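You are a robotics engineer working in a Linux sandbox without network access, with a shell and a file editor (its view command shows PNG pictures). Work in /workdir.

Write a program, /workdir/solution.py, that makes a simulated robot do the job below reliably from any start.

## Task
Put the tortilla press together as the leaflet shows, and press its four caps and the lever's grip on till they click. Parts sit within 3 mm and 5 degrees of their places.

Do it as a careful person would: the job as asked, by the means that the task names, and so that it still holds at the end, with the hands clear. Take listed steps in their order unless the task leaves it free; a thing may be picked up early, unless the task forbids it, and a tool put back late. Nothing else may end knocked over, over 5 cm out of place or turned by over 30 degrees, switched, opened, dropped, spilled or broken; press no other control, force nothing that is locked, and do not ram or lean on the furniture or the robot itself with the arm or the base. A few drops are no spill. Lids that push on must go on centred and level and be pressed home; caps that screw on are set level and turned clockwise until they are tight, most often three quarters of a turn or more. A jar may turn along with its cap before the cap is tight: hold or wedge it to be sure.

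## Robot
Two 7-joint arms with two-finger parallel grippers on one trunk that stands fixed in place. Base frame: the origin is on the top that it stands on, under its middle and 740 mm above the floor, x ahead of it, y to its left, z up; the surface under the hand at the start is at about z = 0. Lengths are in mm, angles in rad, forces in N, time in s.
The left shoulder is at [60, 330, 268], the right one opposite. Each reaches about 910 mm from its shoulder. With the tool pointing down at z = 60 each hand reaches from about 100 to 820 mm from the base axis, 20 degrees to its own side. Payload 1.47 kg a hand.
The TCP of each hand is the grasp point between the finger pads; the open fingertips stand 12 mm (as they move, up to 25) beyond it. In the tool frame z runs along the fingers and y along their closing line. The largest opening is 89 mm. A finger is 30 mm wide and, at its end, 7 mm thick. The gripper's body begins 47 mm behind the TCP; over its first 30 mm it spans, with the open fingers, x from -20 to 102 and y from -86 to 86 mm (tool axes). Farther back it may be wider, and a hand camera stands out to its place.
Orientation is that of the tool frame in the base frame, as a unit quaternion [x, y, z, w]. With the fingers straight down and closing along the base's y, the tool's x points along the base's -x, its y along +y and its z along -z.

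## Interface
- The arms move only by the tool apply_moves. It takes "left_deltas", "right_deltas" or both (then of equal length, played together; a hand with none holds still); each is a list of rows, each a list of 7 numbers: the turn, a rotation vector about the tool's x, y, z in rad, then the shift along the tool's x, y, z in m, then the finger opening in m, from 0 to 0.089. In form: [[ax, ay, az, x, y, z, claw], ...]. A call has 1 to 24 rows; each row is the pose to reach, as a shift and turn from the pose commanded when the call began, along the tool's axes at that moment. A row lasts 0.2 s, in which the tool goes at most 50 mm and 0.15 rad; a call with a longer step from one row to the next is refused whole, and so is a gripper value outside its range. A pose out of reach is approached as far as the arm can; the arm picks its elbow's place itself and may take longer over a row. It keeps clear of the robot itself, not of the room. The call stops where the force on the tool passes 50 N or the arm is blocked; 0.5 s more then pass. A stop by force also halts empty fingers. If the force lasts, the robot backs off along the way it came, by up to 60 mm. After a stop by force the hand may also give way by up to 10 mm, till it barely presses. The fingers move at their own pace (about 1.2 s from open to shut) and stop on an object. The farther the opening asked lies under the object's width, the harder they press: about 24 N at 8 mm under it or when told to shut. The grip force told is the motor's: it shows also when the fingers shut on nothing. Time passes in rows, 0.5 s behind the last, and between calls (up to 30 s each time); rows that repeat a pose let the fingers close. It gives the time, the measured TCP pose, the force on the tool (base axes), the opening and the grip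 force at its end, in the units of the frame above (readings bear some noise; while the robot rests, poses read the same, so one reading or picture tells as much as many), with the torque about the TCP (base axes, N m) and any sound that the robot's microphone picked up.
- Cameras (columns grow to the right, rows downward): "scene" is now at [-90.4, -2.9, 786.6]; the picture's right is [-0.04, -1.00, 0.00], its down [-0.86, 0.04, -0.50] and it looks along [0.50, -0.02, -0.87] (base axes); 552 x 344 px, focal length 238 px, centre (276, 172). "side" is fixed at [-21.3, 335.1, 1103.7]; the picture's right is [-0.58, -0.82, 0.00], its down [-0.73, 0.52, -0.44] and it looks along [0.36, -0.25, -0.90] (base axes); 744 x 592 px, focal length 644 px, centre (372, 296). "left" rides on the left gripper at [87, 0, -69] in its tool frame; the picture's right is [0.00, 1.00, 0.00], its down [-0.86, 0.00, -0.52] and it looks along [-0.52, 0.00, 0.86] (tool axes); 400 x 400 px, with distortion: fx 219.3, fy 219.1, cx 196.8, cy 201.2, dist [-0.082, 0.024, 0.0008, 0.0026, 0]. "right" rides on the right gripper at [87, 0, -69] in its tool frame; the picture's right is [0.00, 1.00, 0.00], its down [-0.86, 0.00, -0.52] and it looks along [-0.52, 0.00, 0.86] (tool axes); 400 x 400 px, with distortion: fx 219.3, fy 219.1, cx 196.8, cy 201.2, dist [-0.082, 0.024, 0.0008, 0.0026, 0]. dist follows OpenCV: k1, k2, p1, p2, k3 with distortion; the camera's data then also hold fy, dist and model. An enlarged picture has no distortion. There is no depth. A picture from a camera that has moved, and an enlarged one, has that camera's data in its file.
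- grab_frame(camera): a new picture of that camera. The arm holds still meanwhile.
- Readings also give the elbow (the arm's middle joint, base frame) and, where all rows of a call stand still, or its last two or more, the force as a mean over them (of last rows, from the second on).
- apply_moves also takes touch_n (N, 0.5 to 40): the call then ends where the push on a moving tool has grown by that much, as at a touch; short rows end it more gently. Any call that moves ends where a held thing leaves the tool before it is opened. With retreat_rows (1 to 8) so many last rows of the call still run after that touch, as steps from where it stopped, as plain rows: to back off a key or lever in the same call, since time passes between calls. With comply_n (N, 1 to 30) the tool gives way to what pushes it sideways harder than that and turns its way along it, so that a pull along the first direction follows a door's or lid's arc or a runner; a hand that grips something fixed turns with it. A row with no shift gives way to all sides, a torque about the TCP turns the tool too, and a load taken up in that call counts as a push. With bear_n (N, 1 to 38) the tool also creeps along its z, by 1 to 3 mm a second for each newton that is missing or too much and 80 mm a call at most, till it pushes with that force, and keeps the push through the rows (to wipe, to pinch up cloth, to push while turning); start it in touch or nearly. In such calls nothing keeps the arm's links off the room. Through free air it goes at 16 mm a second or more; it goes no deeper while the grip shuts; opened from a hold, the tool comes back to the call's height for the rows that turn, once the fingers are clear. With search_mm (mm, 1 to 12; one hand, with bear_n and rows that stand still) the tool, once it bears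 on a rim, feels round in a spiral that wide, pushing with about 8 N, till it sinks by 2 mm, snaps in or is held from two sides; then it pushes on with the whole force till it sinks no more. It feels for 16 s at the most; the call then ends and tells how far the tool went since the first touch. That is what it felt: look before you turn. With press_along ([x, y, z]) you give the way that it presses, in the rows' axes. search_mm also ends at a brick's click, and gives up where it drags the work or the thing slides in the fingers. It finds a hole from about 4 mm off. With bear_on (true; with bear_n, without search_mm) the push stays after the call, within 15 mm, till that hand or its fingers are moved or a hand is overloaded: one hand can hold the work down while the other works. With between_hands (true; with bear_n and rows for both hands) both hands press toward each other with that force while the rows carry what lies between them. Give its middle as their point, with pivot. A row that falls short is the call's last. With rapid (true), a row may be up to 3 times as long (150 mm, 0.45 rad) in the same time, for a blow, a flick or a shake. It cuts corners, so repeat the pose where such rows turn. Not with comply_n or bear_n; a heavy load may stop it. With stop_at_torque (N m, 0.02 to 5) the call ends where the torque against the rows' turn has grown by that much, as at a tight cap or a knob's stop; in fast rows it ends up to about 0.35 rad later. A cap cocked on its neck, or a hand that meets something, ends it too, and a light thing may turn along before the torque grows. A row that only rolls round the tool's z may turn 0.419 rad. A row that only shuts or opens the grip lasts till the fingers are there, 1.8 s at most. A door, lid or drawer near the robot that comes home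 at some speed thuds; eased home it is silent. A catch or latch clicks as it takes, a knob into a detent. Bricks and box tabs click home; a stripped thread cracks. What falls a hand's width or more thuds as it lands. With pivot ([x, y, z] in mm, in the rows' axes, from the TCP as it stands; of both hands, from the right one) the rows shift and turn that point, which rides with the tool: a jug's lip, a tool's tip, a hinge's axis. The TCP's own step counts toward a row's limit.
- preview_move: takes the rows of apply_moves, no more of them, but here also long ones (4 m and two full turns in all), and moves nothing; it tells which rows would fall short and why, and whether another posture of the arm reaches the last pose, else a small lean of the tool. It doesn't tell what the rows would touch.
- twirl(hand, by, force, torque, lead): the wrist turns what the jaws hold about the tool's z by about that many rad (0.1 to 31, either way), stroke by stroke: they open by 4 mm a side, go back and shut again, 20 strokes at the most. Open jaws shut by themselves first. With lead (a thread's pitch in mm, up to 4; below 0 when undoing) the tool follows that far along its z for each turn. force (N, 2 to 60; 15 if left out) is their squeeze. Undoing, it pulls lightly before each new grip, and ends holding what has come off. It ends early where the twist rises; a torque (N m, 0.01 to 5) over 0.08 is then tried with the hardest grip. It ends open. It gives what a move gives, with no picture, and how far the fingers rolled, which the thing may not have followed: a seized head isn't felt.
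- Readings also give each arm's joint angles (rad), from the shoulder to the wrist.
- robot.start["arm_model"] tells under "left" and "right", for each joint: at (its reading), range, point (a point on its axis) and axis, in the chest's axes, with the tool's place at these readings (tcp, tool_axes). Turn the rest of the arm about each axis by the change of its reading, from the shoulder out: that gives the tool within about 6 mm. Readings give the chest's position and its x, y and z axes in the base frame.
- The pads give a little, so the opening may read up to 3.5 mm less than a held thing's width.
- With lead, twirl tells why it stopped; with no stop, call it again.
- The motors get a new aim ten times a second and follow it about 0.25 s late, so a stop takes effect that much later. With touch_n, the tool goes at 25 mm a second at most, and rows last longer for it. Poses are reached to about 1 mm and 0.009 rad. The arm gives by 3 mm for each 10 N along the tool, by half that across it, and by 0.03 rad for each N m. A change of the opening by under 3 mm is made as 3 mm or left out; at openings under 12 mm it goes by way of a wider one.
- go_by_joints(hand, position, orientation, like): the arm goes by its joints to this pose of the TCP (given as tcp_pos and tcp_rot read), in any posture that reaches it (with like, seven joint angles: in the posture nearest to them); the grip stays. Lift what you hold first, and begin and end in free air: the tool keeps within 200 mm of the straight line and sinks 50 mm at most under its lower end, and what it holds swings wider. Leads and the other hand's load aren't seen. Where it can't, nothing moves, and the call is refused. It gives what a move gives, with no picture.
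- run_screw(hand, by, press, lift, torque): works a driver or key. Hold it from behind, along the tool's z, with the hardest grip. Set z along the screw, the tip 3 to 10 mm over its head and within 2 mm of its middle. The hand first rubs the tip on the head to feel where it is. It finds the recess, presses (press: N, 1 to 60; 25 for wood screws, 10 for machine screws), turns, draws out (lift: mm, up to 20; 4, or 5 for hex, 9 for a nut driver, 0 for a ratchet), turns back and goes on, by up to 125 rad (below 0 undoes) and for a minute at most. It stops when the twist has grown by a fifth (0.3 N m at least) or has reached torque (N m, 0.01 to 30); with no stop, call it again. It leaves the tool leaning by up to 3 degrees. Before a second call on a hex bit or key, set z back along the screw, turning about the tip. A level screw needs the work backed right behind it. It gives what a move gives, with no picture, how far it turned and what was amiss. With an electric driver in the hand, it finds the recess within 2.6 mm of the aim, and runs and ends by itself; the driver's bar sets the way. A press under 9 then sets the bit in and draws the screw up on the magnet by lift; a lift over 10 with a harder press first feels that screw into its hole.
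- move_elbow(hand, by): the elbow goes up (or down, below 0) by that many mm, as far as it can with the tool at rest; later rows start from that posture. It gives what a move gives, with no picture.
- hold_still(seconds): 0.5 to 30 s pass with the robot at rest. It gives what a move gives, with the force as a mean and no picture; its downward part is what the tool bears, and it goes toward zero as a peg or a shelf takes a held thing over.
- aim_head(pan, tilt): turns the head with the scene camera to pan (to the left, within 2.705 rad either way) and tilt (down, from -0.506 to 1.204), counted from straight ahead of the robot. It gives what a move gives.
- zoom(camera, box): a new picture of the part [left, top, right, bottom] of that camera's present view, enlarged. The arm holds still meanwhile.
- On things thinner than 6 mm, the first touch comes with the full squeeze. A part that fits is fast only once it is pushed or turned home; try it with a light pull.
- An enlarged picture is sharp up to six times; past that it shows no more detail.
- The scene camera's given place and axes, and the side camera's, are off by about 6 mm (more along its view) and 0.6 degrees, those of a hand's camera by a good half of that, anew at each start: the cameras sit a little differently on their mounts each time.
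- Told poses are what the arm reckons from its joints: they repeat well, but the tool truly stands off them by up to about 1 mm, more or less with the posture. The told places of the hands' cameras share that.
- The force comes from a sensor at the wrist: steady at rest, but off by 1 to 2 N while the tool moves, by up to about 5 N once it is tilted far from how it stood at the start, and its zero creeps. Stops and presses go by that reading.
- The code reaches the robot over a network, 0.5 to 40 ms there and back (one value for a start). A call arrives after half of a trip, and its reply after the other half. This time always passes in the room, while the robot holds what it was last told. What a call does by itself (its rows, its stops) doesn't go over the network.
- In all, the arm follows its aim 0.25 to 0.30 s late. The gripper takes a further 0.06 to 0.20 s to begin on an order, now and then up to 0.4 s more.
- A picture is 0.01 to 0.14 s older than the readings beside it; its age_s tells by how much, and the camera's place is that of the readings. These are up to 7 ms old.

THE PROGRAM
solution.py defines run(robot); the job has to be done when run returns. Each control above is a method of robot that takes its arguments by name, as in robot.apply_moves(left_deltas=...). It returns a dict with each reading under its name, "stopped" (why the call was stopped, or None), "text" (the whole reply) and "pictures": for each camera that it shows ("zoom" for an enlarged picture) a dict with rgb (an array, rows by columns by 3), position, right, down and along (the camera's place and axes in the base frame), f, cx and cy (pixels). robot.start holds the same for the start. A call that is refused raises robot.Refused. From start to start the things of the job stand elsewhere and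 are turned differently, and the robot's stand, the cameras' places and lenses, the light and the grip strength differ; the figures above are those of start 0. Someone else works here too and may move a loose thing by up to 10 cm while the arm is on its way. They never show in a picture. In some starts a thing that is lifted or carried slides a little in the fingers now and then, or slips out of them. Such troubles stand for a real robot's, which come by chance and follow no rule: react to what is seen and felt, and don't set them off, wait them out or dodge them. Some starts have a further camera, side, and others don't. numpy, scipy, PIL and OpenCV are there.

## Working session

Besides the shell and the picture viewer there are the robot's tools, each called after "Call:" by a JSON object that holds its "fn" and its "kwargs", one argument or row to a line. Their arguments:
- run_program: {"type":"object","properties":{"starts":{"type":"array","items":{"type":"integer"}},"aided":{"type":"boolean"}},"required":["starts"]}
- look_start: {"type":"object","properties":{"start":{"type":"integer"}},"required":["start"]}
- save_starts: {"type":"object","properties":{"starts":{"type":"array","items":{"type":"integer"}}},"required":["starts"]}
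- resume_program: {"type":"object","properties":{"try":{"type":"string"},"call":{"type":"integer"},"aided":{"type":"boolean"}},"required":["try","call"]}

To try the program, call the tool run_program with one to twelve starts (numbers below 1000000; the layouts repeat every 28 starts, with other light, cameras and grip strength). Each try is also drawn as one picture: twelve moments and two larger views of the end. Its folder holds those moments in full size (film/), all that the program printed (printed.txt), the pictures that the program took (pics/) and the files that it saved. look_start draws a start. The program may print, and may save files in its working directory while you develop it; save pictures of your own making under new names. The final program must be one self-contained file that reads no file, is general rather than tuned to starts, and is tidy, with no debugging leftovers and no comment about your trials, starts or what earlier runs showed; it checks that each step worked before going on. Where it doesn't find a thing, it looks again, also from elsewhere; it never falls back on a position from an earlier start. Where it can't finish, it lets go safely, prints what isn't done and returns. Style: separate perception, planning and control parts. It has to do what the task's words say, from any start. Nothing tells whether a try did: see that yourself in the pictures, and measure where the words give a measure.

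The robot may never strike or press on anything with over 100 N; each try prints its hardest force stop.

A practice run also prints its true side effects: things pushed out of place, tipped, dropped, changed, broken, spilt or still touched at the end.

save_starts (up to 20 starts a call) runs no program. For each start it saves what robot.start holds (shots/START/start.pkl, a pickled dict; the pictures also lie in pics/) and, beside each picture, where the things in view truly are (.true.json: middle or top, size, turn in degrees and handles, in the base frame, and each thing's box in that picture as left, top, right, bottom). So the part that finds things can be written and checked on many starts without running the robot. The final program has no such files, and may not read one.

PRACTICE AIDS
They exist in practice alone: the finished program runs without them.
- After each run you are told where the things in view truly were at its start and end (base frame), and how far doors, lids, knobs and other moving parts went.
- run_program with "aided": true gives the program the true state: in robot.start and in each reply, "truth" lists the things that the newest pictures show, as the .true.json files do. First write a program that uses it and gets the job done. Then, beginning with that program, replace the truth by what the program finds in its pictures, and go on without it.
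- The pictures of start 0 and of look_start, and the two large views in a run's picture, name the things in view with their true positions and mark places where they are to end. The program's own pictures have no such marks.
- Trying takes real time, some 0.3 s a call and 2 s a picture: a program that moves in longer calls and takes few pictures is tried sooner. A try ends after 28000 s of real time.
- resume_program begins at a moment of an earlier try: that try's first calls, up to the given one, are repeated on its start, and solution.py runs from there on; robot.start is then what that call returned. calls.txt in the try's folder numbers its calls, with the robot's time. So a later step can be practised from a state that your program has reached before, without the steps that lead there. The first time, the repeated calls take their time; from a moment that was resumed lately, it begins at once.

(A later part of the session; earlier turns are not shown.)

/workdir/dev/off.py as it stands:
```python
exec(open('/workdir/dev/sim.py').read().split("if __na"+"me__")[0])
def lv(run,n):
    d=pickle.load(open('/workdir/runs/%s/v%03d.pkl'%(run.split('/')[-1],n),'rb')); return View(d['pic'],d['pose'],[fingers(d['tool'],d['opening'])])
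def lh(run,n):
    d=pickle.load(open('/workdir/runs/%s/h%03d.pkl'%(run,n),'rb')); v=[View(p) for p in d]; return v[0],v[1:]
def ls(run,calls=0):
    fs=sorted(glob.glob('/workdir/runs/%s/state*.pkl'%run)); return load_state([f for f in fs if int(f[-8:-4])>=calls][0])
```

```bash
cd /workdir; ls; wc -l src/*.py; cat /tmp/a.py; cat dev/a2.py; diff -r src src_ctx10b | head -400
```

```text
dev
pics
runs
shots
solution.py
src
src_ctx10a
src_ctx10b
src_ctx2
src_ctx3
src_ctx4
src_ctx5
src_ctx6
src_ctx7a
src_ctx7b
src_ctx8a
src_ctx8b
src_ctx8c
src_ctx9a
src_ctx9b
start0
   324 src/1_geometry.py
   488 src/2_perception.py
   626 src/3_planning.py
   227 src/4_control.py
   267 src/5_scout.py
   422 src/6_job.py
  2354 total
exec(open('/workdir/dev/off.py').read())
run='044_start206'; job=ls(run,640); b=job.bench; b.loose=[t for t in b.loose if t.kind!='block']
g=Thing('block',level([458.5,48.7,20.8],3))
for a in (105,109,125,137,207):
    vs=[lv(run,a),lv(run,a+1)]; t0=time.time(); f=recognise_aslant(g,vs,b.things()); print(a,tell(f.thing),round(f.share,2),round(f.score),job.scout.is_borne_out(f,g),round(time.time()-t0))
exec(open('/workdir/dev/off.py').read()); cv2.setNumThreads(1)
cases=[('033_start154',415,(65,66),'(359,-39,47) 111 125'),('033_start141',588,(102,103),'(332,45,81) -64 48'),('033_start141',588,(106,107),'same'),('033_start141',496,(92,93),'(327,43,78) -58 5'),('033_start141',546,(97,98),'(371,85,106) -89 8')]
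ims=[]; note=print
for run,c,vs,truth in cases:
    job=ls(run,c); b=job.bench; views=[lv(run,n) for n in vs]
    gs=[t for t in b.loose if t.kind=='lever']; arm=job.holder()
    guess=gs[0] if gs else b.fallen(arm.held.at(arm.tool@arm.held.pose))
    t0=time.time(); f=recognise_aslant(guess,views,b.things(guess)); print(truth,'|',tell(f.thing),'%.2f'%f.share,'%.0fs'%(time.time()-t0),flush=True)
    ims+=[cv2.resize(draw(v,[f.thing]),(320,320),interpolation=cv2.INTER_AREA) for v in f.views]
mont(ims[:4],'/workdir/dev/v.png',cols=4)
diff -r src/2_perception.py src_ctx10b/2_perception.py
319,320d318
<         if not len(probes):
<             continue
336,340c334,335
<     options = []
<     for centre in guess.centre + np.outer((0, -8, 8, 16), grain * Z):       # it looks larger the higher it lies
<         if 0 < centre[2] < 130:
<             guesses = [guess.at(pose(centre - turn @ guess.shape.centre, turn)) for turn in turns]
<             options += match(guesses, views, grid(10 * grain, 10 * grain, 4 * grain, step=grain), grain)[:6]
---
>     guesses = [guess.at(pose(guess.centre - turn @ guess.shape.centre, turn)) for turn in turns]
>     options = match(guesses, views, grid(10 * grain, 10 * grain, 9 * grain, step=grain), grain, others)[:12]
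342,343c337,338
<         options = [match(rolled(option, range(0, 180, 15), (0, 180)), views, grid(12, 12, 12, step=3), 3.0, others)[0]
<                    for option in options]
---
>         guesses = [variant for option in options for variant in rolled(option, range(0, 180, 15), (0, 180))]
>         options = match(guesses, views, grid(12, 12, 12, step=3), 3.0, others)[:12]
diff -r src/3_planning.py src_ctx10b/3_planning.py
9d8
< DRAG_LAG = 9.0          # how far a part that is drawn along stays behind the fingertips
406c405
< Drag = collections.namedtuple("Drag", "side tool stroke")
---
> Drag = collections.namedtuple("Drag", "side tool shift")
517c516
<     return sorted(shifts, key=norm)
---
>     return sorted((shift for shift in shifts if norm(shift) > 25), key=norm)
522c521
<     and a stroke that draws the part into the open; or None."""
---
>     and a shift that draws the part into the open; or None."""
527c526
<     spot = level([*part.centre[:2], part.surface[norm((part.surface - part.centre)[:, :2], axis=1) < 22, 2].max()])
---
>     spot = level([*part.centre[:2], part.surface[:, 2].max()])
536d534
<             stroke = shift + DRAG_LAG * unit(shift)
538,540c536,538
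<                 if all(clearance.of_approach(shifted(tool, share * stroke + 3 * Z), 0) < np.inf
<                        for share in np.linspace(1, 0, int(norm(stroke) / 9), endpoint=False)):
<                     return Drag(clearance.side, tool, stroke)
---
>                 if all(clearance.of_approach(shifted(tool, share * shift + 3 * Z), 0) < np.inf
>                        for share in np.linspace(1, 0, int(norm(shift) / 12), endpoint=False)):
>                     return Drag(clearance.side, tool, shift)
diff -r src/5_scout.py src_ctx10b/5_scout.py
41a42
>         arm.grip(WIDE_OPEN)
49d49
<                 arm.grip(WIDE_OPEN)
227,231d226
<     def is_borne_out(self, found, guess):
<         """Whether a fit from close by shows a real part of the guess's kind."""
<         return (found.share > BORNE_OUT[guess.kind] and (guess.kind in LARGE or found.score > LEAST_SCORE)
<                 and (guess.kind not in PLAIN or has_its_colour(found)) and self.bench.may_lie(found.thing, guess))
< 
242c237
<         if guess.kind in SMALL and not self.is_borne_out(found, guess):
---
>         if guess.kind in SMALL and found.share < BORNE_OUT[guess.kind]:
244,245c239
<         share = found.share * self.is_borne_out(found, guess)
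<         if guess.kind in SLANTS and (share < 0.48 or (guess.kind == "lever" and found.thing.axis[2] < 0.999)):
---
>         if guess.kind in SLANTS and (found.share < 0.48 or (guess.kind == "lever" and found.thing.axis[2] < 0.999)):
248c242
<             if aslant.share > max(0.42, share - 0.05) and self.is_borne_out(aslant, guess):
---
>             if aslant.share > max(0.42, found.share - 0.05) and self.bench.may_lie(aslant.thing, guess):
263c257,258
<         if not self.is_borne_out(found, guess):
---
>         if (found.share < BORNE_OUT[guess.kind] or (guess.kind in SMALL and found.score < LEAST_SCORE)
>                 or (guess.kind in PLAIN and not has_its_colour(found)) or not self.bench.may_lie(found.thing, guess)):
diff -r src/6_job.py src_ctx10b/6_job.py
32,33c32
< MOST_TURN = {"pin": 10, "block": 10}    # their turn shows poorly, and their seats hold them straight
< PATIENCE = 48       # with one step: a round of looking and acting takes 1 of it, a setback 1 more, a dead end 5
---
> ROUNDS = 24         # of looking and acting, for one step; one that comes to a dead end counts four times
34a34
> DRAG_PUSH = 5.0     # on a part that is drawn along
204,206c204,205
<         if arm.feel_along(-24 * Z, 2, 3):
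<             arm.move(shifted(arm.aim, drag.stroke), 4, bear_n=10 if part.kind in LARGE else 5,
<                      press_along=(-drag.tool[2, :3]).tolist())
---
>         if arm.feel_along(-14 * Z, 2, 3):
>             arm.move(shifted(arm.aim, drag.shift), 4, bear_n=DRAG_PUSH, press_along=(-drag.tool[2, :3]).tolist())
208c207
<             self.bench.loose[self.bench.loose.index(part)] = part.at(shifted(part.pose, drag.stroke))
---
>             self.bench.loose[self.bench.loose.index(part)] = part.at(shifted(part.pose, drag.shift))
300,301c299,300
<         drag = plan_drag(self.bench, self.clearances(part), part, self.hands.barred)
<         note("drag", drag and (drag.side, drag.stroke.round(), np.degrees(angle(drag.tool[:3, 2], -Z)).round()))
---
>         drag = part.kind in SMALL and plan_drag(self.bench, self.clearances(part), part, self.hands.barred)
>         note("drag", drag and (drag.side, drag.shift.round(), np.degrees(angle(drag.tool[:3, 2], -Z)).round()))
345c344
<         sits = aside < 3 and -5 < over < (2 if step.push else 2.5) and turn < rad(MOST_TURN.get(step.kind, 4.5))
---
>         sits = aside < 3 and -5 < over < (2 if step.push else 2.5) and turn < rad(8 if step.kind == "block" else 4.5)
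397,398c396,397
<         spent = collections.Counter()
<         while self.open_steps() and spent[self.open_steps()[0].name] < PATIENCE:
---
>         rounds = collections.Counter()
>         while self.open_steps() and rounds[self.open_steps()[0].name] < ROUNDS:
400c399
<             spent[step.name] += 1
---
>             rounds[step.name] += 1
407c406
<                 spent[step.name] += 5 if isinstance(setback, DeadEnd) else 1
---
>                 rounds[step.name] += 3 * isinstance(setback, DeadEnd)
```

```bash
cd /workdir; cat src/2_perception.py
```

```text
# ======================================================================================
# Perception: laying the shapes over the edges in pictures
# ======================================================================================

DIRECTIONS = 12     # edge directions told apart in a coarse search
BATCH = 200_000     # pixels looked up at a time in it
CHANCE = 0.4        # share of an outline that meets some edge anywhere

# A tint is the pair log(red / green), log(green / blue). The parts' tints are told less that of the bench's wood.
WOOD_TINT, GREY = np.array([0.15, 0.14]), [(-0.18, -0.22)]
TINTS = {"pin": [(0.05, 0.5)], "cap": [(0.3, 0.2)], "block": [(-0.57, 0.04)], "lever": [(0.5, -0.15), (0.2, -0.2)],
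         "grip": GREY, "leaf": GREY, "base": GREY}
LIKE_IN_TINT = {"grip": ("base", "leaf", "lever", "mast", "stands"), "cap": ("lever", "stands")}

BENCH_TOP = Box((20, 660), (-600, 600), (-1, 150))      # the space in which the large things are looked for
PLAN_PIXEL = 3.0
# How the large parts lie: the height of the foot, and the height over it and the width of the coloured face.
LYING = {"base": (12, 38, 100), "leaf": (22, 7, 100), "lever": (20, 14, 16)}
ON_PRESS = 45.0         # about how much higher one lies that has fallen onto the press
# How a fallen part is searched for: with what grain, and at which yaws, pitches and rolls, in degrees.
SLANTS = {"leaf": (4.5, range(0, 360, 6), range(-32, 33, 8), range(-32, 33, 8)),
          "lever": (4.5, range(0, 180, 3), range(-35, 36, 5), range(0, 180, 45)),
          "block": (2.5, range(0, 180, 6), range(-90, 90, 9), range(0, 90, 30))}


class View:
    """An enlarged picture, its camera's pose, and the robot's own parts that stand before it."""

    def __init__(self, picture, frame=None, screens=()):
        axes = np.column_stack([picture[name] for name in ("right", "down", "along")])
        self.pose = pose(picture["position"], rot(rotvec(axes))) if frame is None else frame
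        self.rgb, self.screens = np.asarray(picture["rgb"], np.float32), list(screens)
        self.focal, self.middle = picture["f"], np.array([picture["cx"], picture["cy"]]) - 0.5
        self.size, self.slopes = np.array(self.rgb.shape[1::-1]), slopes(self.rgb, 1.0)

    @property
    def eye(self):
        return self.pose[:3, 3]

    def moved(self, twist):
        """The same picture, with its camera shifted and turned along its own axes."""
        view = copy.copy(self)
        view.pose = self.pose @ pose(twist[:3], rot(twist[3:]))
        return view

    def shrunk(self, shrink):
        return cv2.resize(self.rgb, None, fx=1 / shrink, fy=1 / shrink, interpolation=cv2.INTER_AREA)

    def depth(self, points):
        return (points - self.eye) @ self.pose[:3, 2]

    def project(self, points):
        own = carry(inverse(self.pose), points)
        return self.focal * own[..., :2] / np.maximum(own[..., 2:], 1) + self.middle

    def shows(self, points, border=3):
        pixels = self.project(points)
        return ((pixels > border) & (pixels < self.size - 1 - border)).all(-1)

    def on_level(self, pixels, height):
        """The points at this height that the pixels show."""
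        flat = (np.asarray(pixels) - self.middle) / self.focal
        rays = np.concatenate([flat, np.ones_like(flat[..., :1])], -1) @ self.pose[:3, :3].T
        return self.eye + rays * (height - self.eye[2]) / rays[..., 2:]


def sample(image, pixels):
    pixels = np.asarray(pixels, np.float32)
    return cv2.remap(image, pixels[..., 0], pixels[..., 1], cv2.INTER_LINEAR, borderMode=cv2.BORDER_REPLICATE)


def slopes(rgb, blur):
    """Each colour's slope along the rows and down the columns, in units of the picture's grain."""
    smooth = cv2.GaussianBlur(rgb, (0, 0), blur)
    light = np.sqrt(cv2.GaussianBlur(rgb.mean(2), (0, 0), 6)[..., None] + 15)
    grey = smooth.mean(2, keepdims=True)
    tinted = grey + 2 * (smooth - grey)
    both = np.array([cv2.Sobel(tinted, -1, *order) / light for order in ((1, 0), (0, 1))])
    return both / max(np.median(np.sqrt((both ** 2).sum((0, 3)))), 0.25)


def edge_strength(by_column, by_row, cosine, sine):
    """How much steeper the picture is across a direction than along it."""
    across, along = by_column * cosine + by_row * sine, by_row * cosine - by_column * sine
    return np.sqrt(across ** 2 @ np.ones(3)) - np.sqrt(along ** 2 @ np.ones(3))


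def belief(strength):
    square = np.maximum(strength, 0) ** 2
    return square / (square + 4)


class Outline:
    """The points of a thing's edges that a view should show, and the edges' normals in the picture."""

    def __init__(self, thing, view, others=(), step=1.0):
        self.view, self.step = view, max(step, min(thing.shape.radius / 20, 3.0))
        eye, solids = carry(inverse(thing.pose), view.eye), thing.shape.solids
        edges = [(np.full(len(points), index), points, directions) for index, solid in enumerate(solids)
                 for points, directions in solid.edges(eye, self.step)]
        owner, own, directions = (np.concatenate(column) for column in zip(*edges))
        points = carry(thing.pose, own)
        seen = view.shows(points)
        for index, solid in enumerate(solids):
            seen &= (owner == index) | ~blocked(solid, eye, own, -0.2)
        for screen, margin in [(other, -0.5) for other in others] + [(own_part, 1.5) for own_part in view.screens]:
            seen[seen] = ~screen.hides(view.eye, points[seen], margin)
        self.points, self.pixels = points[seen], view.project(points[seen])
        self.across = unit(np.cross(self.points - view.eye, directions[seen] @ thing.pose[:3, :3].T) + 1e-9)
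        normals = self.across @ view.pose[:3, :2]
        self.normals = unit(normals)
        self.mm_per_pixel = view.depth(self.points) / view.focal * norm(normals, axis=1)

    def find_edges(self, reach):
        """For each point, how many mm off the best edge within reach lies, and the belief in it."""
        if not len(self.points):
            return np.zeros(0), np.zeros(0)
        count = int(np.ceil(reach / np.median(self.mm_per_pixel))) + 1
        ticks = np.arange(-count, count + 1)
        lines = self.pixels[:, None] + ticks[:, None] * self.normals[:, None]
        along = 1.5 * self.normals[:, None, ::-1] * [1, -1]
        by_column, by_row = (sum(sample(slope, lines + side * along) for side in (-1, 0, 1)) / 3
                             for slope in self.view.slopes)
        strength = edge_strength(by_column, by_row, *self.normals.T[:, :, None, None])
        before, here, after = strength[:, :-2], strength[:, 1:-1], strength[:, 2:]
        peaks = np.where((here >= before) & (here > after), np.maximum(here, 0), 0)
        best = np.argmax(np.sqrt(peaks) * np.exp(-(ticks[1:-1] / count) ** 2), axis=1)
        before, here, after, peak = (column[np.arange(len(best)), best] for column in (before, here, after, peaks))
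        fraction = np.clip((after - before) / np.maximum(2 * (2 * here - before - after), 1e-6), -0.5, 0.5)
        return (ticks[1:-1][best] + fraction) * self.mm_per_pixel, belief(peak)


def twist_between(start, end, pivot):
    """The shift of the pivot (a point of the frames) and the turn that lead from start to end."""
    return np.r_[carry(end, pivot) - carry(start, pivot), rotvec(end[:3, :3] @ start[:3, :3].T)]


def twisted(frame, twist, pivot):
    return shifted(turned(frame, twist[3:], carry(frame, pivot)), twist[:3])


def leeway(shifts, turns, axes=np.eye(3)):
    """The covariance of a pose that may be off by these mm along and degrees about the axes."""
    both = np.kron(np.eye(2), axes)
    return both @ np.diag(np.r_[np.broadcast_to(shifts, 3), rad(np.broadcast_to(turns, 3))] ** 2) @ both.T


FREE = leeway(10, 20)
LEVEL = leeway((15, 15, 0.5), (0.2, 0.2, 4))
ABOUT_LEVEL = leeway((15, 15, 10), (0.6, 0.6, 4))
FIXED = leeway(0.001, 0.001)
POSTURE_LEEWAY = leeway(0.3, 0.06)
MOUNT_LEEWAY = leeway((3, 3, 5), 0.5)
FINE = (2.5, 1.5, 1.0, 0.7, 0.7)

Fit = collections.namedtuple("Fit", "thing views share score offsets")
NOTHING = Fit(None, [], 0.0, -np.inf, None)


def narrowing(reach):
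    """Reaches for a fit that starts this far off."""
    return (*np.geomspace(reach, 1.5, 2 + int(reach / 2)), *FINE[2:])


def best_of(fits):
    return max(fits, key=lambda found: found.score, default=NOTHING)


def edge_equations(outline, reach, pivot):
    """The outline's misses, their weights, and how they change with a twist of the thing and of the camera."""
    misses, beliefs = outline.find_edges(reach)
    own, across = carry(inverse(outline.view.pose), outline.points), outline.across @ outline.view.pose[:3, :3]
    by_thing = np.c_[outline.across, np.cross(outline.points - pivot, outline.across)]
    return misses, beliefs ** 2 * outline.step, by_thing, -np.c_[across, np.cross(own, across)]


def robust_step(misses, weights, slope, scale, prior, off):
    """The change that best explains the misses, leaving out those far over the scale."""
    step = np.zeros(len(off))
    for width in scale * np.array([2, 1.5, 1, 1, 1, 1]):
        weighted = slope.T * weights / (1 + ((misses - slope @ step) / width) ** 2) ** 2
        step = np.linalg.solve(weighted @ slope + prior, weighted @ misses - prior @ off)
    return step


def fit(guess, views, unsure=FREE, others=(), reaches=FINE, each_view=POSTURE_LEEWAY, all_views=FIXED, start=None):
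    """Moves the guess, from the start if there is one, till its outline lies on the edges in the views.
    The cameras give a little too: each by itself, as the arm's reckoning errs, and all alike, as their mount does."""
    count, pivot = len(views), guess.shape.centre
    cameras = np.kron(np.eye(count), each_view) + np.kron(np.ones((count, count)), all_views)
    prior = np.linalg.inv(block_diag(unsure, cameras))
    if guess.kind == "lever" and abs(guess.pose[2, 1]) < 0.05:       # too slender to show a slight roll
        prior[3:6, 3:6] += np.outer(guess.pose[:3, 0], guess.pose[:3, 0]) / rad(0.05) ** 2
    thing, moved, offsets = start or guess, views, np.zeros((count, 6))
    for reach in reaches:
        misses, weights, by_thing, by_camera = zip(*[
            edge_equations(Outline(thing, view, others), reach, thing.centre) for view in moved])
        step = robust_step(np.concatenate(misses), np.concatenate(weights),
                           np.c_[np.vstack(by_thing), block_diag(*by_camera)], 0.4 * reach, prior,
                           np.r_[twist_between(guess.pose, thing.pose, pivot), offsets.ravel()])
        thing = thing.at(twisted(thing.pose, step[:6], pivot))
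        offsets = offsets + step[6:].reshape(count, 6)
        moved = [view.moved(offset) for view, offset in zip(views, offsets)]
    return Fit(thing, moved, *agreement(thing, moved, others), offsets)


def agreement(thing, views, others=(), within=0.5):
    """The share of the thing's outline that lies on edges, and by how many mm that beats chance."""
    found = length = 0.0
    for view in views:
        outline = Outline(thing, view, others)
        misses, beliefs = outline.find_edges(1.5 * within)
        found += outline.step * (beliefs * np.exp(-(misses / within) ** 4)).sum()
        length += outline.step * len(beliefs)
    return found / max(length, 20), found - CHANCE * length


@functools.lru_cache(maxsize=6)
def edge_maps(view, shrink):
    """For each direction, the belief in an edge at or beside each pixel of the shrunk picture."""
    by_column, by_row = slopes(view.shrunk(shrink), 0.6)
    maps = [belief(edge_strength(by_column, by_row, np.cos(turn), np.sin(turn)) / 1.5)
            for turn in circle(DIRECTIONS) / 2]
    return np.array([0.3 * own + 0.7 * cv2.dilate(own, np.ones((3, 3))) - CHANCE for own in maps], np.float32)


def shift_scorer(view, centre, shifts, grain, others):
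    """A function that scores a guess about the centre at each of the shifts, by the view's edges under its outline."""
    shrink = max(1.0, round(grain * view.focal / view.depth(centre), 1))
    moves = np.round((view.project(centre + shifts) - view.project(centre)) / shrink).astype(int)
    pad = np.abs(moves).max() + 1
    maps = np.pad(edge_maps(view, shrink), ((0, 0), (pad, pad), (pad, pad)))
    moves, move_of_shift = np.unique(moves[:, 1] * maps.shape[2] + moves[:, 0], return_inverse=True)

    def scores(guess):
        outline = Outline(guess, view, others, grain)
        columns, rows = ((outline.pixels + 0.5) / shrink).astype(int).T + pad
        turns = np.round(np.arctan2(*outline.normals.T[::-1]) / np.pi * DIRECTIONS).astype(int) % DIRECTIONS
        places = np.ravel_multi_index((turns, rows, columns), maps.shape)
        batches = np.array_split(places, 1 + len(places) * len(moves) // BATCH)
        return sum(maps.ravel()[batch[:, None] + moves].sum(0) for batch in batches)[move_of_shift]
    return scores


def match(guesses, views, shifts, grain, others=()):
    """Tries each guess at each of the shifts, with pixels `grain` mm wide.
    Gives the guesses, each at its best shift, and the best of them first."""
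    scorers, placed = [shift_scorer(view, guesses[0].centre, shifts, grain, others) for view in views], []
    for guess in guesses:
        scores = sum((scorer(guess) for scorer in scorers), np.zeros(len(shifts)))
        placed.append((scores.max(), guess.at(shifted(guess.pose, shifts[scores.argmax()]))))
    return [guess for _, guess in sorted(placed, key=lambda pair: -pair[0])]


def grid(*reaches, step):
    """Shifts along x, y and z, up to the reaches either way."""
    ticks = [np.arange(-round(reach / step), round(reach / step) + 1) * step for reach in reaches]
    return np.stack(np.meshgrid(*ticks), -1).reshape(-1, 3).astype(float)


@functools.lru_cache(maxsize=None)
def orientations(kind):
    """The ways a part of this kind may lie, closely enough spaced to start a fit from."""
    if kind in ROUND:
        return [rot(heading(turn) * tilt) for tilt in rad(np.arange(0, 181, 15))
                for turn in circle(max(1, int(round(24 * np.sin(tilt)))))]
    leans = [(0, 0), (0, 12), (0, -12), (25, 0), (-25, 0), (45, 0)] if kind == "block" else [(0, 0)]
    yaws = circle(90)[:45] if kind == "block" else circle(120)
    return [rot(Z * yaw) @ rot(Y * rad(pitch)) @ rot(X * rad(roll)) for yaw in yaws for roll, pitch in leans]


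def track(guess, views, unsure, others, shifts, **cameras):
    """The best fit of a thing that is turned about as guessed, but may be off by any of the shifts."""
    starts = [guess, *match([guess], views, shifts, 0.8, others)]
    return best_of(fit(guess, views, unsure, others, start=start, **cameras) for start in starts)


def align(guess, views, reach, degrees, others=()):
    """The guess, shifted and turned on its level by up to so much, where it best matches the views."""
    turns = rad(np.arange(-degrees, degrees + 0.1, 0.5))
    guesses = [guess.at(turned(guess.pose, Z * turn, guess.centre)) for turn in turns]
    return match(guesses, views, grid(reach, reach, 0, step=1.5), 1.5, others)[0]


def recognise(guess, views, others, reach=(16, 16, 12), unsure=FREE, **cameras):
    """The best fit of a thing that lies any way round, with its middle near that of the guess."""
    centre, grain = guess.shape.centre, max(1.0, guess.shape.radius / 45)
    guesses = [guess.at(pose(guess.centre - turn @ centre, turn)) for turn in orientations(guess.kind)]
    unlike, along = [], 2 if guess.kind in ROUND else 0
    for option in match(guesses, views, grid(*reach, step=grain), grain, others)[:40]:
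        if len(unlike) < 7 and all(angle(option.pose[:3, along], other.pose[:3, along]) > 0.3 for other in unlike):
            unlike.append(option)
    if grain > 1.5:
        unlike = [align(option, views, 2.5 * grain, 3, others) for option in unlike[:4]]
    starts = [best_of(fit(option, views, unsure, others, narrowing(3), **cameras) for option in [guess] + unlike).thing]
    if guess.kind in ROUND:
        starts.append(starts[0].at(turned(starts[0].pose, np.pi * starts[0].pose[:3, 0], starts[0].centre)))
    shifts = grid(*np.minimum(reach, (5, 5, 3)), step=0.8)
    return best_of(track(start, views, unsure, others, shifts, **cameras) for start in starts)


def rolled(thing, degrees, flips=(0,)):
    """The thing rolled about its length by each of the angles, and turned end for end by each of the flips."""
    middle = (thing.shape.solids[0].low + thing.shape.solids[0].high) / 2
    turns = [rot(Z * flip) @ rot(X * roll) for flip in rad(flips) for roll in rad(degrees)]
    return [thing.at(thing.pose @ pose(middle - turn @ middle, turn)) for turn in turns]


def by_its_paint(lever, views, others):
    """The edges of the lever's bar look alike upside down, end for end and slid along it; its red paint does not."""
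    along = lever.pose[:3, 0]
    options = [option.at(shifted(option.pose, slide * along))
               for option in rolled(lever, (0, 180), (0, 180)) for slide in range(-48, 49, 2)]
    scores = np.zeros(len(options))
    for view in views:
        across = unit(np.cross(along, view.eye - lever.centre))
        probes = lever.centre + grid(175, 35, 0, step=1.5) @ [along, across, Z]
        probes = probes[view.shows(probes) & ~np.any([other.hides(view.eye, probes) for other in others], axis=0)]
        if not len(probes):
            continue
        redness = sample(tints_of(view.rgb)[0] @ [1, -1], view.project(probes)[None])[0]
        redness -= 0.6 * np.percentile(redness, 90)
        for index, option in enumerate(options):
            eye, own = (carry(inverse(option.pose), points) for points in (view.eye, probes))
            spans = (solid.span(eye, own - eye, 0) for solid in lever.shape.solids)
            bar, hub, axle, peg = (np.where(enter < leave, enter, np.inf) for enter, leave in spans)
            scores[index] += redness[np.minimum(bar, hub) < np.minimum(axle, peg)].sum()
    return options[scores.argmax()]


def recognise_aslant(guess, views, others):
    """The best fit of a flat or long part that has fallen onto other things, somewhere near the guess."""
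    grain, yaws, pitches, rolls = SLANTS[guess.kind]
    turns = [rot(Z * yaw) @ rot(Y * pitch) @ rot(X * roll)
             for yaw, pitch, roll in rad(list(itertools.product(yaws, pitches, rolls)))]
    options = []
    for centre in guess.centre + np.outer((0, -8, 8, 16), grain * Z):       # it looks larger the higher it lies
        if 0 < centre[2] < 130:
            guesses = [guess.at(pose(centre - turn @ guess.shape.centre, turn)) for turn in turns]
            options += match(guesses, views, grid(10 * grain, 10 * grain, 4 * grain, step=grain), grain)[:6]
    if guess.kind == "lever":
        options = [match(rolled(option, range(0, 180, 15), (0, 180)), views, grid(12, 12, 12, step=3), 3.0, others)[0]
                   for option in options]
    found = best_of(fit(option, views, FREE, others, narrowing(2 * grain)) for option in options).thing
    if guess.kind == "lever":
        found = by_its_paint(found, views, others)
    return best_of(track(start, views, FREE, others, grid(4, 4, 4, step=0.8))
                   for start in rolled(found, range(-30, 31, 6)))


def find_in_hand(held, tool, view, others):
    """The best fit of a held part, which may have slid and turned between the pads: a little, or else a lot."""
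    guess, axes = held.at(tool @ held.pose), tool[:3, :3]
    unsure = leeway((1.2, 0.3, 3), (0.7, 5, 0.7), axes)

    def starts(degrees, reach):
        guesses = [guess.at(turned(guess.pose, turn * axes[:, 1], carry(tool, 15 * Z)))
                   for turn in rad(np.arange(-degrees, degrees + 1, 2))]
        return match(guesses, [view], grid(*reach, step=0.8) @ axes.T, 0.8, others)[:3]

    fits = [fit(guess, [view], unsure, others, each_view=FIXED, start=start)
            for start in [guess, *starts(30, (10, 0, 14))]]
    if best_of(fits).share < 0.45:
        far = [fit(start, [view], unsure, others, each_view=FIXED) for start in starts(120, (26, 0, 18))]
        fits += [found for found in far if found.share > 0.55]
    return best_of(fits)


def seeing(views, thing):
    return [view for view in views if view.shows(thing.surface).mean() > 0.2]


def from_above(view, height, others=()):
    """The view as it would look from far over the bench, for what lies at this height; the others are painted out."""
    far, columns, rows = 1e5, *((BENCH_TOP.high - BENCH_TOP.low)[:2] / PLAN_PIXEL).astype(int)
    eye = (BENCH_TOP.low + BENCH_TOP.high) / 2 * [1, 1, 0] + (far + height) * Z
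    camera = dict(position=eye, right=X, down=-Y, along=-Z, f=far / PLAN_PIXEL, cx=columns / 2, cy=rows / 2)
    points = View(dict(camera, rgb=np.zeros((rows, columns, 3)))).on_level(np.indices((columns, rows)).T, height)
    beyond = (view.eye + 1.2 * (points - view.eye)).reshape(-1, 3)
    hidden = sum((other.hides(view.eye, beyond, 6) for other in others), np.zeros(len(beyond))) > 0
    rgb = sample(view.rgb, view.project(points)).astype(np.uint8)
    return View(dict(camera, rgb=cv2.inpaint(rgb, hidden.reshape(rows, -1).astype(np.uint8), 3, cv2.INPAINT_TELEA)))


def tints_of(rgb):
    """Each pixel's tint less that of the wood in the picture, and whether it is about as warm as wood."""
    tints = -np.diff(np.log(cv2.GaussianBlur(rgb, (0, 0), 0.7) + 4), axis=2)
    wooden = norm(tints - WOOD_TINT, axis=2) < 0.18
    return tints - (np.median(tints[wooden], axis=0) if wooden.mean() > 0.1 else WOOD_TINT), wooden


def find_board(overview, views):
    """The board lies on the bench: where a stretch of its size is yellower than that, or where its edges match."""
    plan = from_above(overview, BOARD_TOP)
    tints, wooden = tints_of(plan.rgb)
    yellower = wooden * np.clip((tints[..., 1] - tints[..., 0] - 0.04) / 0.04, -1, 1)
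    size, middle = (SHAPES["board"].high - SHAPES["board"].low)[:2], plan.eye * [1, 1, 0]
    shifts = grid(*((BENCH_TOP.high - BENCH_TOP.low)[:2] - size) / 2, 0, step=4)
    colour = sample(cv2.blur(yellower, (size / PLAN_PIXEL).astype(int).tolist()), plan.project(middle + shifts[None]))
    guess = Thing("board", level(middle))
    starts = [guess.at(level(middle + shifts[colour.argmax()])), *match([guess], [plan], shifts, 4.0)]
    return best_of(fit(align(start, views, 15, 6), views, LEVEL, (), narrowing(4), each_view=FIXED) for start in starts)


def find_leaflet(overview, board):
    """The leaflet leans somewhere behind the board."""
    guesses = [Thing("leaflet", board.pose @ level([185, y, 0], yaw) @ pose(ORIGIN, rot(Y * LEAFLET_LEAN)))
               for y in range(-450, 451, 30) for yaw in rad([-4, -2, 0, 2, 4])]
    start = match(guesses, [overview], grid(28, 16, 0, step=4), 4.0)[0]
    return fit(start, [overview], LEVEL, (), narrowing(6), each_view=FIXED)


def likeness(rgb, kind):
    """How like this kind's colour each pixel is, from 0 to 1."""
    ratios = (tints_of(rgb)[0] @ [1, 1j])[..., None] / (np.array(TINTS[kind]) @ [1, 1j])
    along, aside = ratios.real, ratios.imag
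    return (np.clip(2.5 * along - 0.8, 0, 1) * np.exp(-(aside / (0.45 * np.maximum(along, 0.7))) ** 4)).max(-1)


def has_its_colour(found):
    """Whether one of a fit's views shows the part's colour at its middle."""
    points = found.thing.centre + grid(6, 6, 6, step=3)
    return any(sample(likeness(view.rgb, found.thing.kind), view.project(points)[None]).mean() > 0.25
               for view in found.views)


def large_parts(kind, overview, views, others, expected=(), raised=0.0):
    """Fits of the base, the leaf or the lever, lying about level anywhere on the bench or raised over it: where it is
    expected, where its colour shows and then, as metal may mirror any colour, without regard to that."""
    foot, face, width = np.add(LYING[kind], (raised, 0, 0))
    plan = from_above(overview, foot + face, others)
    shifts = grid(*(BENCH_TOP.high - BENCH_TOP.low)[:2] / 2 - 60, 0, step=6)
    middle = plan.eye * [1, 1, 0] + foot * Z
    points = middle + face * Z + shifts
    colour = cv2.GaussianBlur(likeness(plan.rgb, kind), (0, 0), width / PLAN_PIXEL / 4)
    free = ~np.any([other.hides(overview.eye, points, 15) for other in others], axis=0)
    guesses = [Thing(kind, level(middle, yaw) @ pose(-SHAPES[kind].centre * [1, 1, 0])) for yaw in circle(72)]
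    starts = [thing for thing in expected if seeing(views, thing)]
    for tried in filter(np.any, (free & (sample(colour, plan.project(points[None]))[0] > 0.4), free)):
        most = len(starts) + 2
        for option in match(guesses, [plan], shifts[tried], 6.0)[:12]:
            if len(starts) < most and seeing(views, option) and all(
                    norm(option.centre - old.centre) > 30 for old in starts):
                starts.append(option)
    unsure = ABOUT_LEVEL if kind == "base" else LEVEL
    for start in starts:
        seen = recognise(start, seeing(views, start), others, (24, 24, 0), unsure, each_view=FIXED)
        note("large", seen)
        if seen.share > 0.2:
            yield seen


def colour_spots(view, kind):
    """The pixels at which the view shows a patch of this kind's size and colour, each with its plainness."""
    radius, shrink = int(SHAPES[kind].radius * 0.6), max(1.0, 2.0 * view.focal * -view.pose[2, 2] / view.eye[2])
    like = likeness(view.shrunk(shrink), kind)
    plainness = cv2.GaussianBlur(like, (0, 0), radius / 3.5) - cv2.GaussianBlur(like, (0, 0), radius)
    peaks = (plainness == cv2.dilate(plainness, np.ones((radius | 1, radius | 1)))) & (plainness > 0.28)
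    return [(plainness[row, column], (np.array([column, row]) + 0.5) * shrink - 0.5)
            for row, column in np.argwhere(peaks[2:-2, 2:-2]) + 2]


def first_landed(points, things, height):
    """The first of the points that lies less than this high over one of the things, or else the last."""
    landed = np.any([thing.distance(points - height * Z) < 0 for thing in things], axis=0)
    return points[landed.argmax() if landed.any() else -1]


def small_parts(kind, views, known, doubted, anywhere=False):
    """Fits of the small parts of this kind that the views show, the plainest first. known() gives the things found
    so far, and doubted(place) tells where not to look; things of like colour are passed over, unless `anywhere`."""
    shape, spots = SHAPES[kind], []
    height, passed = (shape.high[2] - shape.low[2]) / 2, () if anywhere else LIKE_IN_TINT.get(kind, ())
    for view in views:
        for plainness, pixel in colour_spots(view, kind):
            ray = np.array([view.on_level(pixel, height + under) for under in range(110, -1, -1)])
            spots.append((plainness, view, pixel, first_landed(ray, known(), height)))
    for _, view, pixel, place in sorted(spots, key=lambda spot: -spot[0]):
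        alike = [thing for thing in known() if thing.kind in (kind, "leaflet", *passed)]
        behind = view.on_level([pixel], 0)
        if doubted(place) or any(thing.hides(view.eye, behind, 3)[0] for thing in alike + view.screens):
            continue
        guess, reach = Thing(kind, pose(place - shape.centre)), np.array([0.7, 0.7, 0]) * shape.radius
        seen = recognise(guess, [view], known(), reach, leeway((10, 10, 1), 20))
        note("spot", seen)
        apart = all(norm(seen.thing.centre - thing.centre) > 22 for thing in alike)
        if apart and seen.share > (0.45 if kind == "grip" else 0.25):
            yield seen
```

```bash
cd /workdir; cat src/5_scout.py
```

```text
# ======================================================================================
# Finding things with the robot's cameras
# ======================================================================================

PATCH = Shape(Box((-110, 110), (-130, 130), (0, 1)))
PATCHES = [(180, -340), (180, 340), (150, -100), (150, 100), (500, -90), (500, 110), (440, -330), (420, 330),
           (330, -80), (330, 100)]
OUTSKIRTS = [(-90, -570), (190, -570), (270, -310), (0, 460)]       # more patches, from the board's middle
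# The shares of its outline that show a part beyond doubt: from afar (only a telling colour does), and from close by.
PLAIN = {"cap": 0.65, "pin": 0.65, "block": 0.65}
BORNE_OUT = {"cap": 0.5, "pin": 0.5, "block": 0.42, "grip": 0.6, "leaf": 0.33, "lever": 0.33}
CERTAIN = 0.65          # the share that is asked of the best few among many views
LEAST_SCORE = 35        # of a small part: a few mm of outline fit anywhere


def note(*words):
    pass


def about(points, margin):
    """The points, and others that lie the margin away from them."""
    return (points[::3, None] + margin * np.array([X, Y, -X, -Y])).reshape(-1, 3)


def eyes(views):
    return [view.eye for view in views]


class Scout:
    """Keeps the bench's model up to date."""

    def __init__(self, link, bench, pilot):
        self.head, self.bench, self.pilot = Head(link), bench, pilot
        self.wanted, self.earlier = {}, []      # in a survey: how many parts to find, and those known before it
        self.doubted = []                       # places at which a close look did not find what seemed to be there
        self.patches = {}                       # the stretches of the bench to search, each with where it was last seen from
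        self.seekers = itertools.cycle([None, *pilot.arms.values()])    # who looks for the base: the head, or a hand

    def views_of(self, arm, thing, count, margin, elevations=(66, 48), taken=(), wanted=None):
        """Pictures of the thing from several sides, and from others than the camera places taken so far."""
        self.pilot.park(self.pilot.other(arm))
        options = plan_viewpoints(self.pilot.clearance(arm, thing), thing, elevations)
        views, rays = [], [unit(thing.centre - eye) for eye in taken]
        for _ in range(min(count + 4, len(options))):
            option = next_viewpoint(options, rays, arm.tool, wanted)
            options = [other for other in options if other is not option]
            with contextlib.suppress(Setback):
                self.pilot.travel(arm, option.tool)
                arm.grip(WIDE_OPEN)
                views.append(arm.look(about(thing.surface, margin)))
                rays.append(option.ray)
            if len(views) == count:
                return views
        raise Setback(f"the {arm.side} camera cannot get at the {thing.kind}")

    def look_from_hand(self, arm):
        """Like the head's look at the whole bench, but from a parked hand."""
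        self.pilot.park()
        return arm.look(np.vstack(TILES)), [arm.look(tile) for tile in TILES]

    def find_furniture(self, overview, views):
        board = find_board(overview, views)
        leaflet = find_leaflet(overview, board.thing)
        note("furniture", board, leaflet)
        self.bench.board = board.thing
        self.bench.fixed = [Thing("stands", board.thing.pose), leaflet.thing]

    def find_base(self, overview, views, guesses=()):
        found = best_of(large_parts("base", overview, views, self.bench.fixed, guesses))
        if not found.thing:
            raise Setback("the base is not to be seen")
        return found.thing

    def calibrate_hand(self, arm):
        """Finds how the arm's camera sits on its mount, and the base's pose, from pictures of the base."""
        base = self.bench.base
        views = self.views_of(arm, base, 4, 20, (72,))
        views += self.views_of(arm, base, 2, 20, (46,), eyes(views))
        start = match([base.at(turned(base.pose, Z * turn, base.centre)) for turn in rad(np.arange(-4, 5, 2))],
                      views, grid(27, 27, 0, step=3), 3.0)[0]
        parts = [part.at(start.pose @ part.pose) for part in self.bench.fitted.values()]
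        found = fit(start, views, leeway((10, 10, 1), (1, 1, 5)), parts, (10, 8, 6, 4, 3, 2, *FINE),
                    all_views=MOUNT_LEEWAY)
        offset, shares = found.offsets.mean(0), [agreement(found.thing, [view], parts)[0] for view in found.views]
        note("calibrate", found, offset, np.round(shares, 2).tolist())
        if min(shares) < 0.28:
            raise Setback("the base is not where it seemed to be")
        arm.mount = arm.mount @ pose(offset[:3], rot(offset[3:]))
        self.bench.move_base(found.thing)

    def calibrate(self):
        """Finds the base, with another camera at each try, and by it how the three cameras sit."""
        look, seeker = self.head.look(), next(self.seekers)
        self.find_furniture(*look)
        seen = self.find_base(*(self.look_from_hand(seeker) if seeker else look)).pose
        self.bench.base = Thing("base", level([*seen[:2, 3], BOARD_TOP], np.arctan2(seen[1, 0], seen[0, 0])))
        for arm in self.pilot.arms.values():
            self.calibrate_hand(arm)
        self.pilot.park()
        overview, views = self.head.look()
        change = self.bench.base.pose @ inverse(self.find_base(overview, views, [self.bench.base]).pose)
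        correction = twist_between(np.eye(4), inverse(overview.pose) @ change @ overview.pose, ORIGIN)
        note("head", correction)
        if norm(correction[:3]) > 40 or norm(correction[3:]) > rad(3):
            raise Setback("the base has moved")
        self.head.correction, self.head.calibrated = correction, True
        overview, views = overview.moved(correction), [view.moved(correction) for view in views]
        self.find_furniture(overview, views)
        places = [*PATCHES, *(self.bench.board.centre[:2] + OUTSKIRTS)]
        self.patches = {Thing("bench", level([x, y, 10]), PATCH): [] for x, y in places}
        return overview, views

    def follow_base(self, overview, views):
        """Checks that the base stands where it stood, and finds it again if not."""
        base, *parts = self.bench.press()
        others = parts + self.bench.loose
        found = track(base, seeing(views, base), LEVEL, others, grid(8, 8, 0, step=1), each_view=FIXED)
        note("follow base", found, found.thing.centre - base.centre)
        if found.share < 0.5:
            found = best_of([found, *large_parts("base", overview, views, self.bench.fixed)])
        if norm(found.thing.surface - base.surface, axis=1).max() > 2:
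            self.bench.move_base(found.thing)
            self.calibrate_hand(self.nearest_arm(found.thing.centre))
            self.pilot.park()

    def survey(self, wanted, hints):
        """Finds the wanted numbers of loose parts from the head. For missing ones the hands look where they were
        last, where the hints lie, on the press, and then all over the bench."""
        self.pilot.park()
        if self.head.calibrated:
            overview, views = self.head.look()
            self.follow_base(overview, views)
        else:
            overview, views = self.calibrate()
        self.wanted, self.earlier = wanted, self.bench.loose
        self.bench.loose = [thing for thing in self.earlier if self.bench.is_on_press(thing)]
        self.collect_large(overview, views)
        self.collect_small(views)
        for guess in self.earlier + hints:
            if self.lacks(guess.kind) and not self.known_at(guess, self.bench.loose, 22):
                self.confirm(guess)
        for kind in LARGE:
            self.collect(kind, large_parts(kind, overview, views, self.bench.fixed, raised=ON_PRESS))
        for arm in self.pilot.arms.values():
            if any(map(self.lacks, LARGE)):
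                self.collect_large(*self.look_from_hand(arm))
        for anywhere, patch in itertools.product((False, True), self.patches):
            if any(map(self.lacks, SMALL)):
                self.collect_small(self.patch_views(patch), anywhere)
        if any(map(self.lacks, wanted)):
            self.doubted.clear()

    def nearest_arm(self, place):
        """Of the empty-handed arms, the one on the place's side."""
        free = [arm for arm in self.pilot.arms.values() if not arm.held]
        return min(free, key=lambda arm: norm(parked(arm).tool[:3, 3] - place))

    def patch_views(self, patch):
        """A picture of a stretch of the bench, from another side than the last one; none if it is out of reach."""
        with contextlib.suppress(Setback):
            arm = self.nearest_arm(patch.centre)
            views = self.views_of(arm, patch, 1, 50, (75, 55), self.patches[patch])
            self.patches[patch] = eyes(views)
            return views
        return []

    def is_doubted(self, place):
        return not self.bench.is_within(place) or any(norm(place - old) < 25 for old in self.doubted)

    def lacks(self, kind):
        return self.wanted[kind] > sum(thing.kind == kind for thing in self.bench.loose)

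    @staticmethod
    def known_at(guess, things, within):
        """The thing of the guess's kind that lies about at its place, if there is one."""
        alike = (old for old in things if old.kind == guess.kind)
        return next((old for old in alike if norm(old.centre - guess.centre) < within), None)

    def collect(self, kind, finds):
        """Takes the finds onto the bench while parts of their kind are lacking; doubtful ones after a close look."""
        while self.lacks(kind) and (found := next(finds, None)):
            if old := self.known_at(found.thing, self.earlier, 4):
                self.bench.loose.append(old)
            elif found.share > PLAIN.get(kind, 1):
                self.bench.loose.append(found.thing)
            else:
                self.confirm(found.thing)

    def collect_large(self, overview, views):
        for kind in LARGE:
            self.collect(kind, large_parts(kind, overview, views, self.bench.fixed + self.bench.press()))

    def collect_small(self, views, anywhere=False):
        def known():
            return self.bench.things() + [MAST_FOOT]

        for kind in SMALL:
            self.collect(kind, small_parts(kind, views, known, self.is_doubted, anywhere))

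    def confirm(self, guess):
        """Takes the guess onto the bench if a close look bears it out."""
        self.bench.loose.append(guess)
        with contextlib.suppress(Setback):
            self.examine(self.nearest_arm(guess.centre), guess)

    def views_from_both_ways(self, arm, thing, way):
        """Two pictures that look down along and against a level direction."""
        views = []
        for sense in (1, -1):
            views += self.views_of(arm, thing, 1, 32, taken=eyes(views), wanted=unit(sense * way * [1, 1, 0] - Z))
        return views

    def look_round(self, arm, guess, views):
        """Where just one of the views shows the part plainly, something unknown may hide it in the other.
        Gives the fit in that view and one from a further side, and the two views, if they show it beyond doubt."""
        others, reach = self.bench.things(guess), (28, 28, 15)
        alone = [recognise(guess, [view], others, (28, 28, 4), leeway((10, 10, 2), 20)) for view in views]
        view, found = max(zip(views, alone), key=lambda pair: pair[1].score)
        note("alone", found)
        if found.share < CERTAIN:
            return None
        further = self.views_of(arm, found.thing, 2, 32, taken=eyes(views))
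        found = best_of(recognise(found.thing, [view, other], others, reach) for other in further)
        note("look round", found)
        return (found, list(found.views)) if found.share > CERTAIN else None

    def is_borne_out(self, found, guess):
        """Whether a fit from close by shows a real part of the guess's kind."""
        return (found.share > BORNE_OUT[guess.kind] and (guess.kind in LARGE or found.score > LEAST_SCORE)
                and (guess.kind not in PLAIN or has_its_colour(found)) and self.bench.may_lie(found.thing, guess))

    def inspect(self, arm, guess):
        """The best fit of a loose part in pictures from close by. The lever's height shows only from its sides,
        and which end of a lying part is open only from its ends."""
        others = self.bench.things(guess)
        if guess.kind == "lever":
            views = self.views_from_both_ways(arm, guess, 0.5 * guess.pose[:3, 1])
        else:
            views = self.views_of(arm, guess, 2, 32)
        found = recognise(guess, views, others, (24, 24, 24) if guess.kind in LARGE else (28, 28, 15))
        note("examine", found)
        if guess.kind in SMALL and not self.is_borne_out(found, guess):
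            found, views = self.look_round(arm, guess, views) or (found, views)
        share = found.share * self.is_borne_out(found, guess)
        if guess.kind in SLANTS and (share < 0.48 or (guess.kind == "lever" and found.thing.axis[2] < 0.999)):
            aslant = recognise_aslant(guess, views, others)
            note("examine aslant", aslant)
            if aslant.share > max(0.42, share - 0.05) and self.is_borne_out(aslant, guess):
                found = aslant
        if guess.kind in ("cap", "grip") and abs(found.thing.axis[2]) < 0.6 and found.share > 0.3:
            views += self.views_from_both_ways(arm, guess, found.thing.axis)
            found = recognise(found.thing, views, others, (4, 4, 4))
            note("examine ends", found)
        return found

    def examine(self, arm, guess):
        """Puts a close look's finding in the place of the guess, and gives it; or else drops the guess."""
        found = NOTHING
        for looker in (arm, self.pilot.other(arm)):
            with contextlib.suppress(Setback):
                found = found if found.thing or looker.held else self.inspect(looker, guess)
        self.bench.loose.remove(guess)
        if not self.is_borne_out(found, guess):
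            self.doubted.append(guess.centre)
            raise Setback(f"the {guess.kind} is not to be seen where it seemed to be")
        self.bench.add(found.thing)
        return found
```

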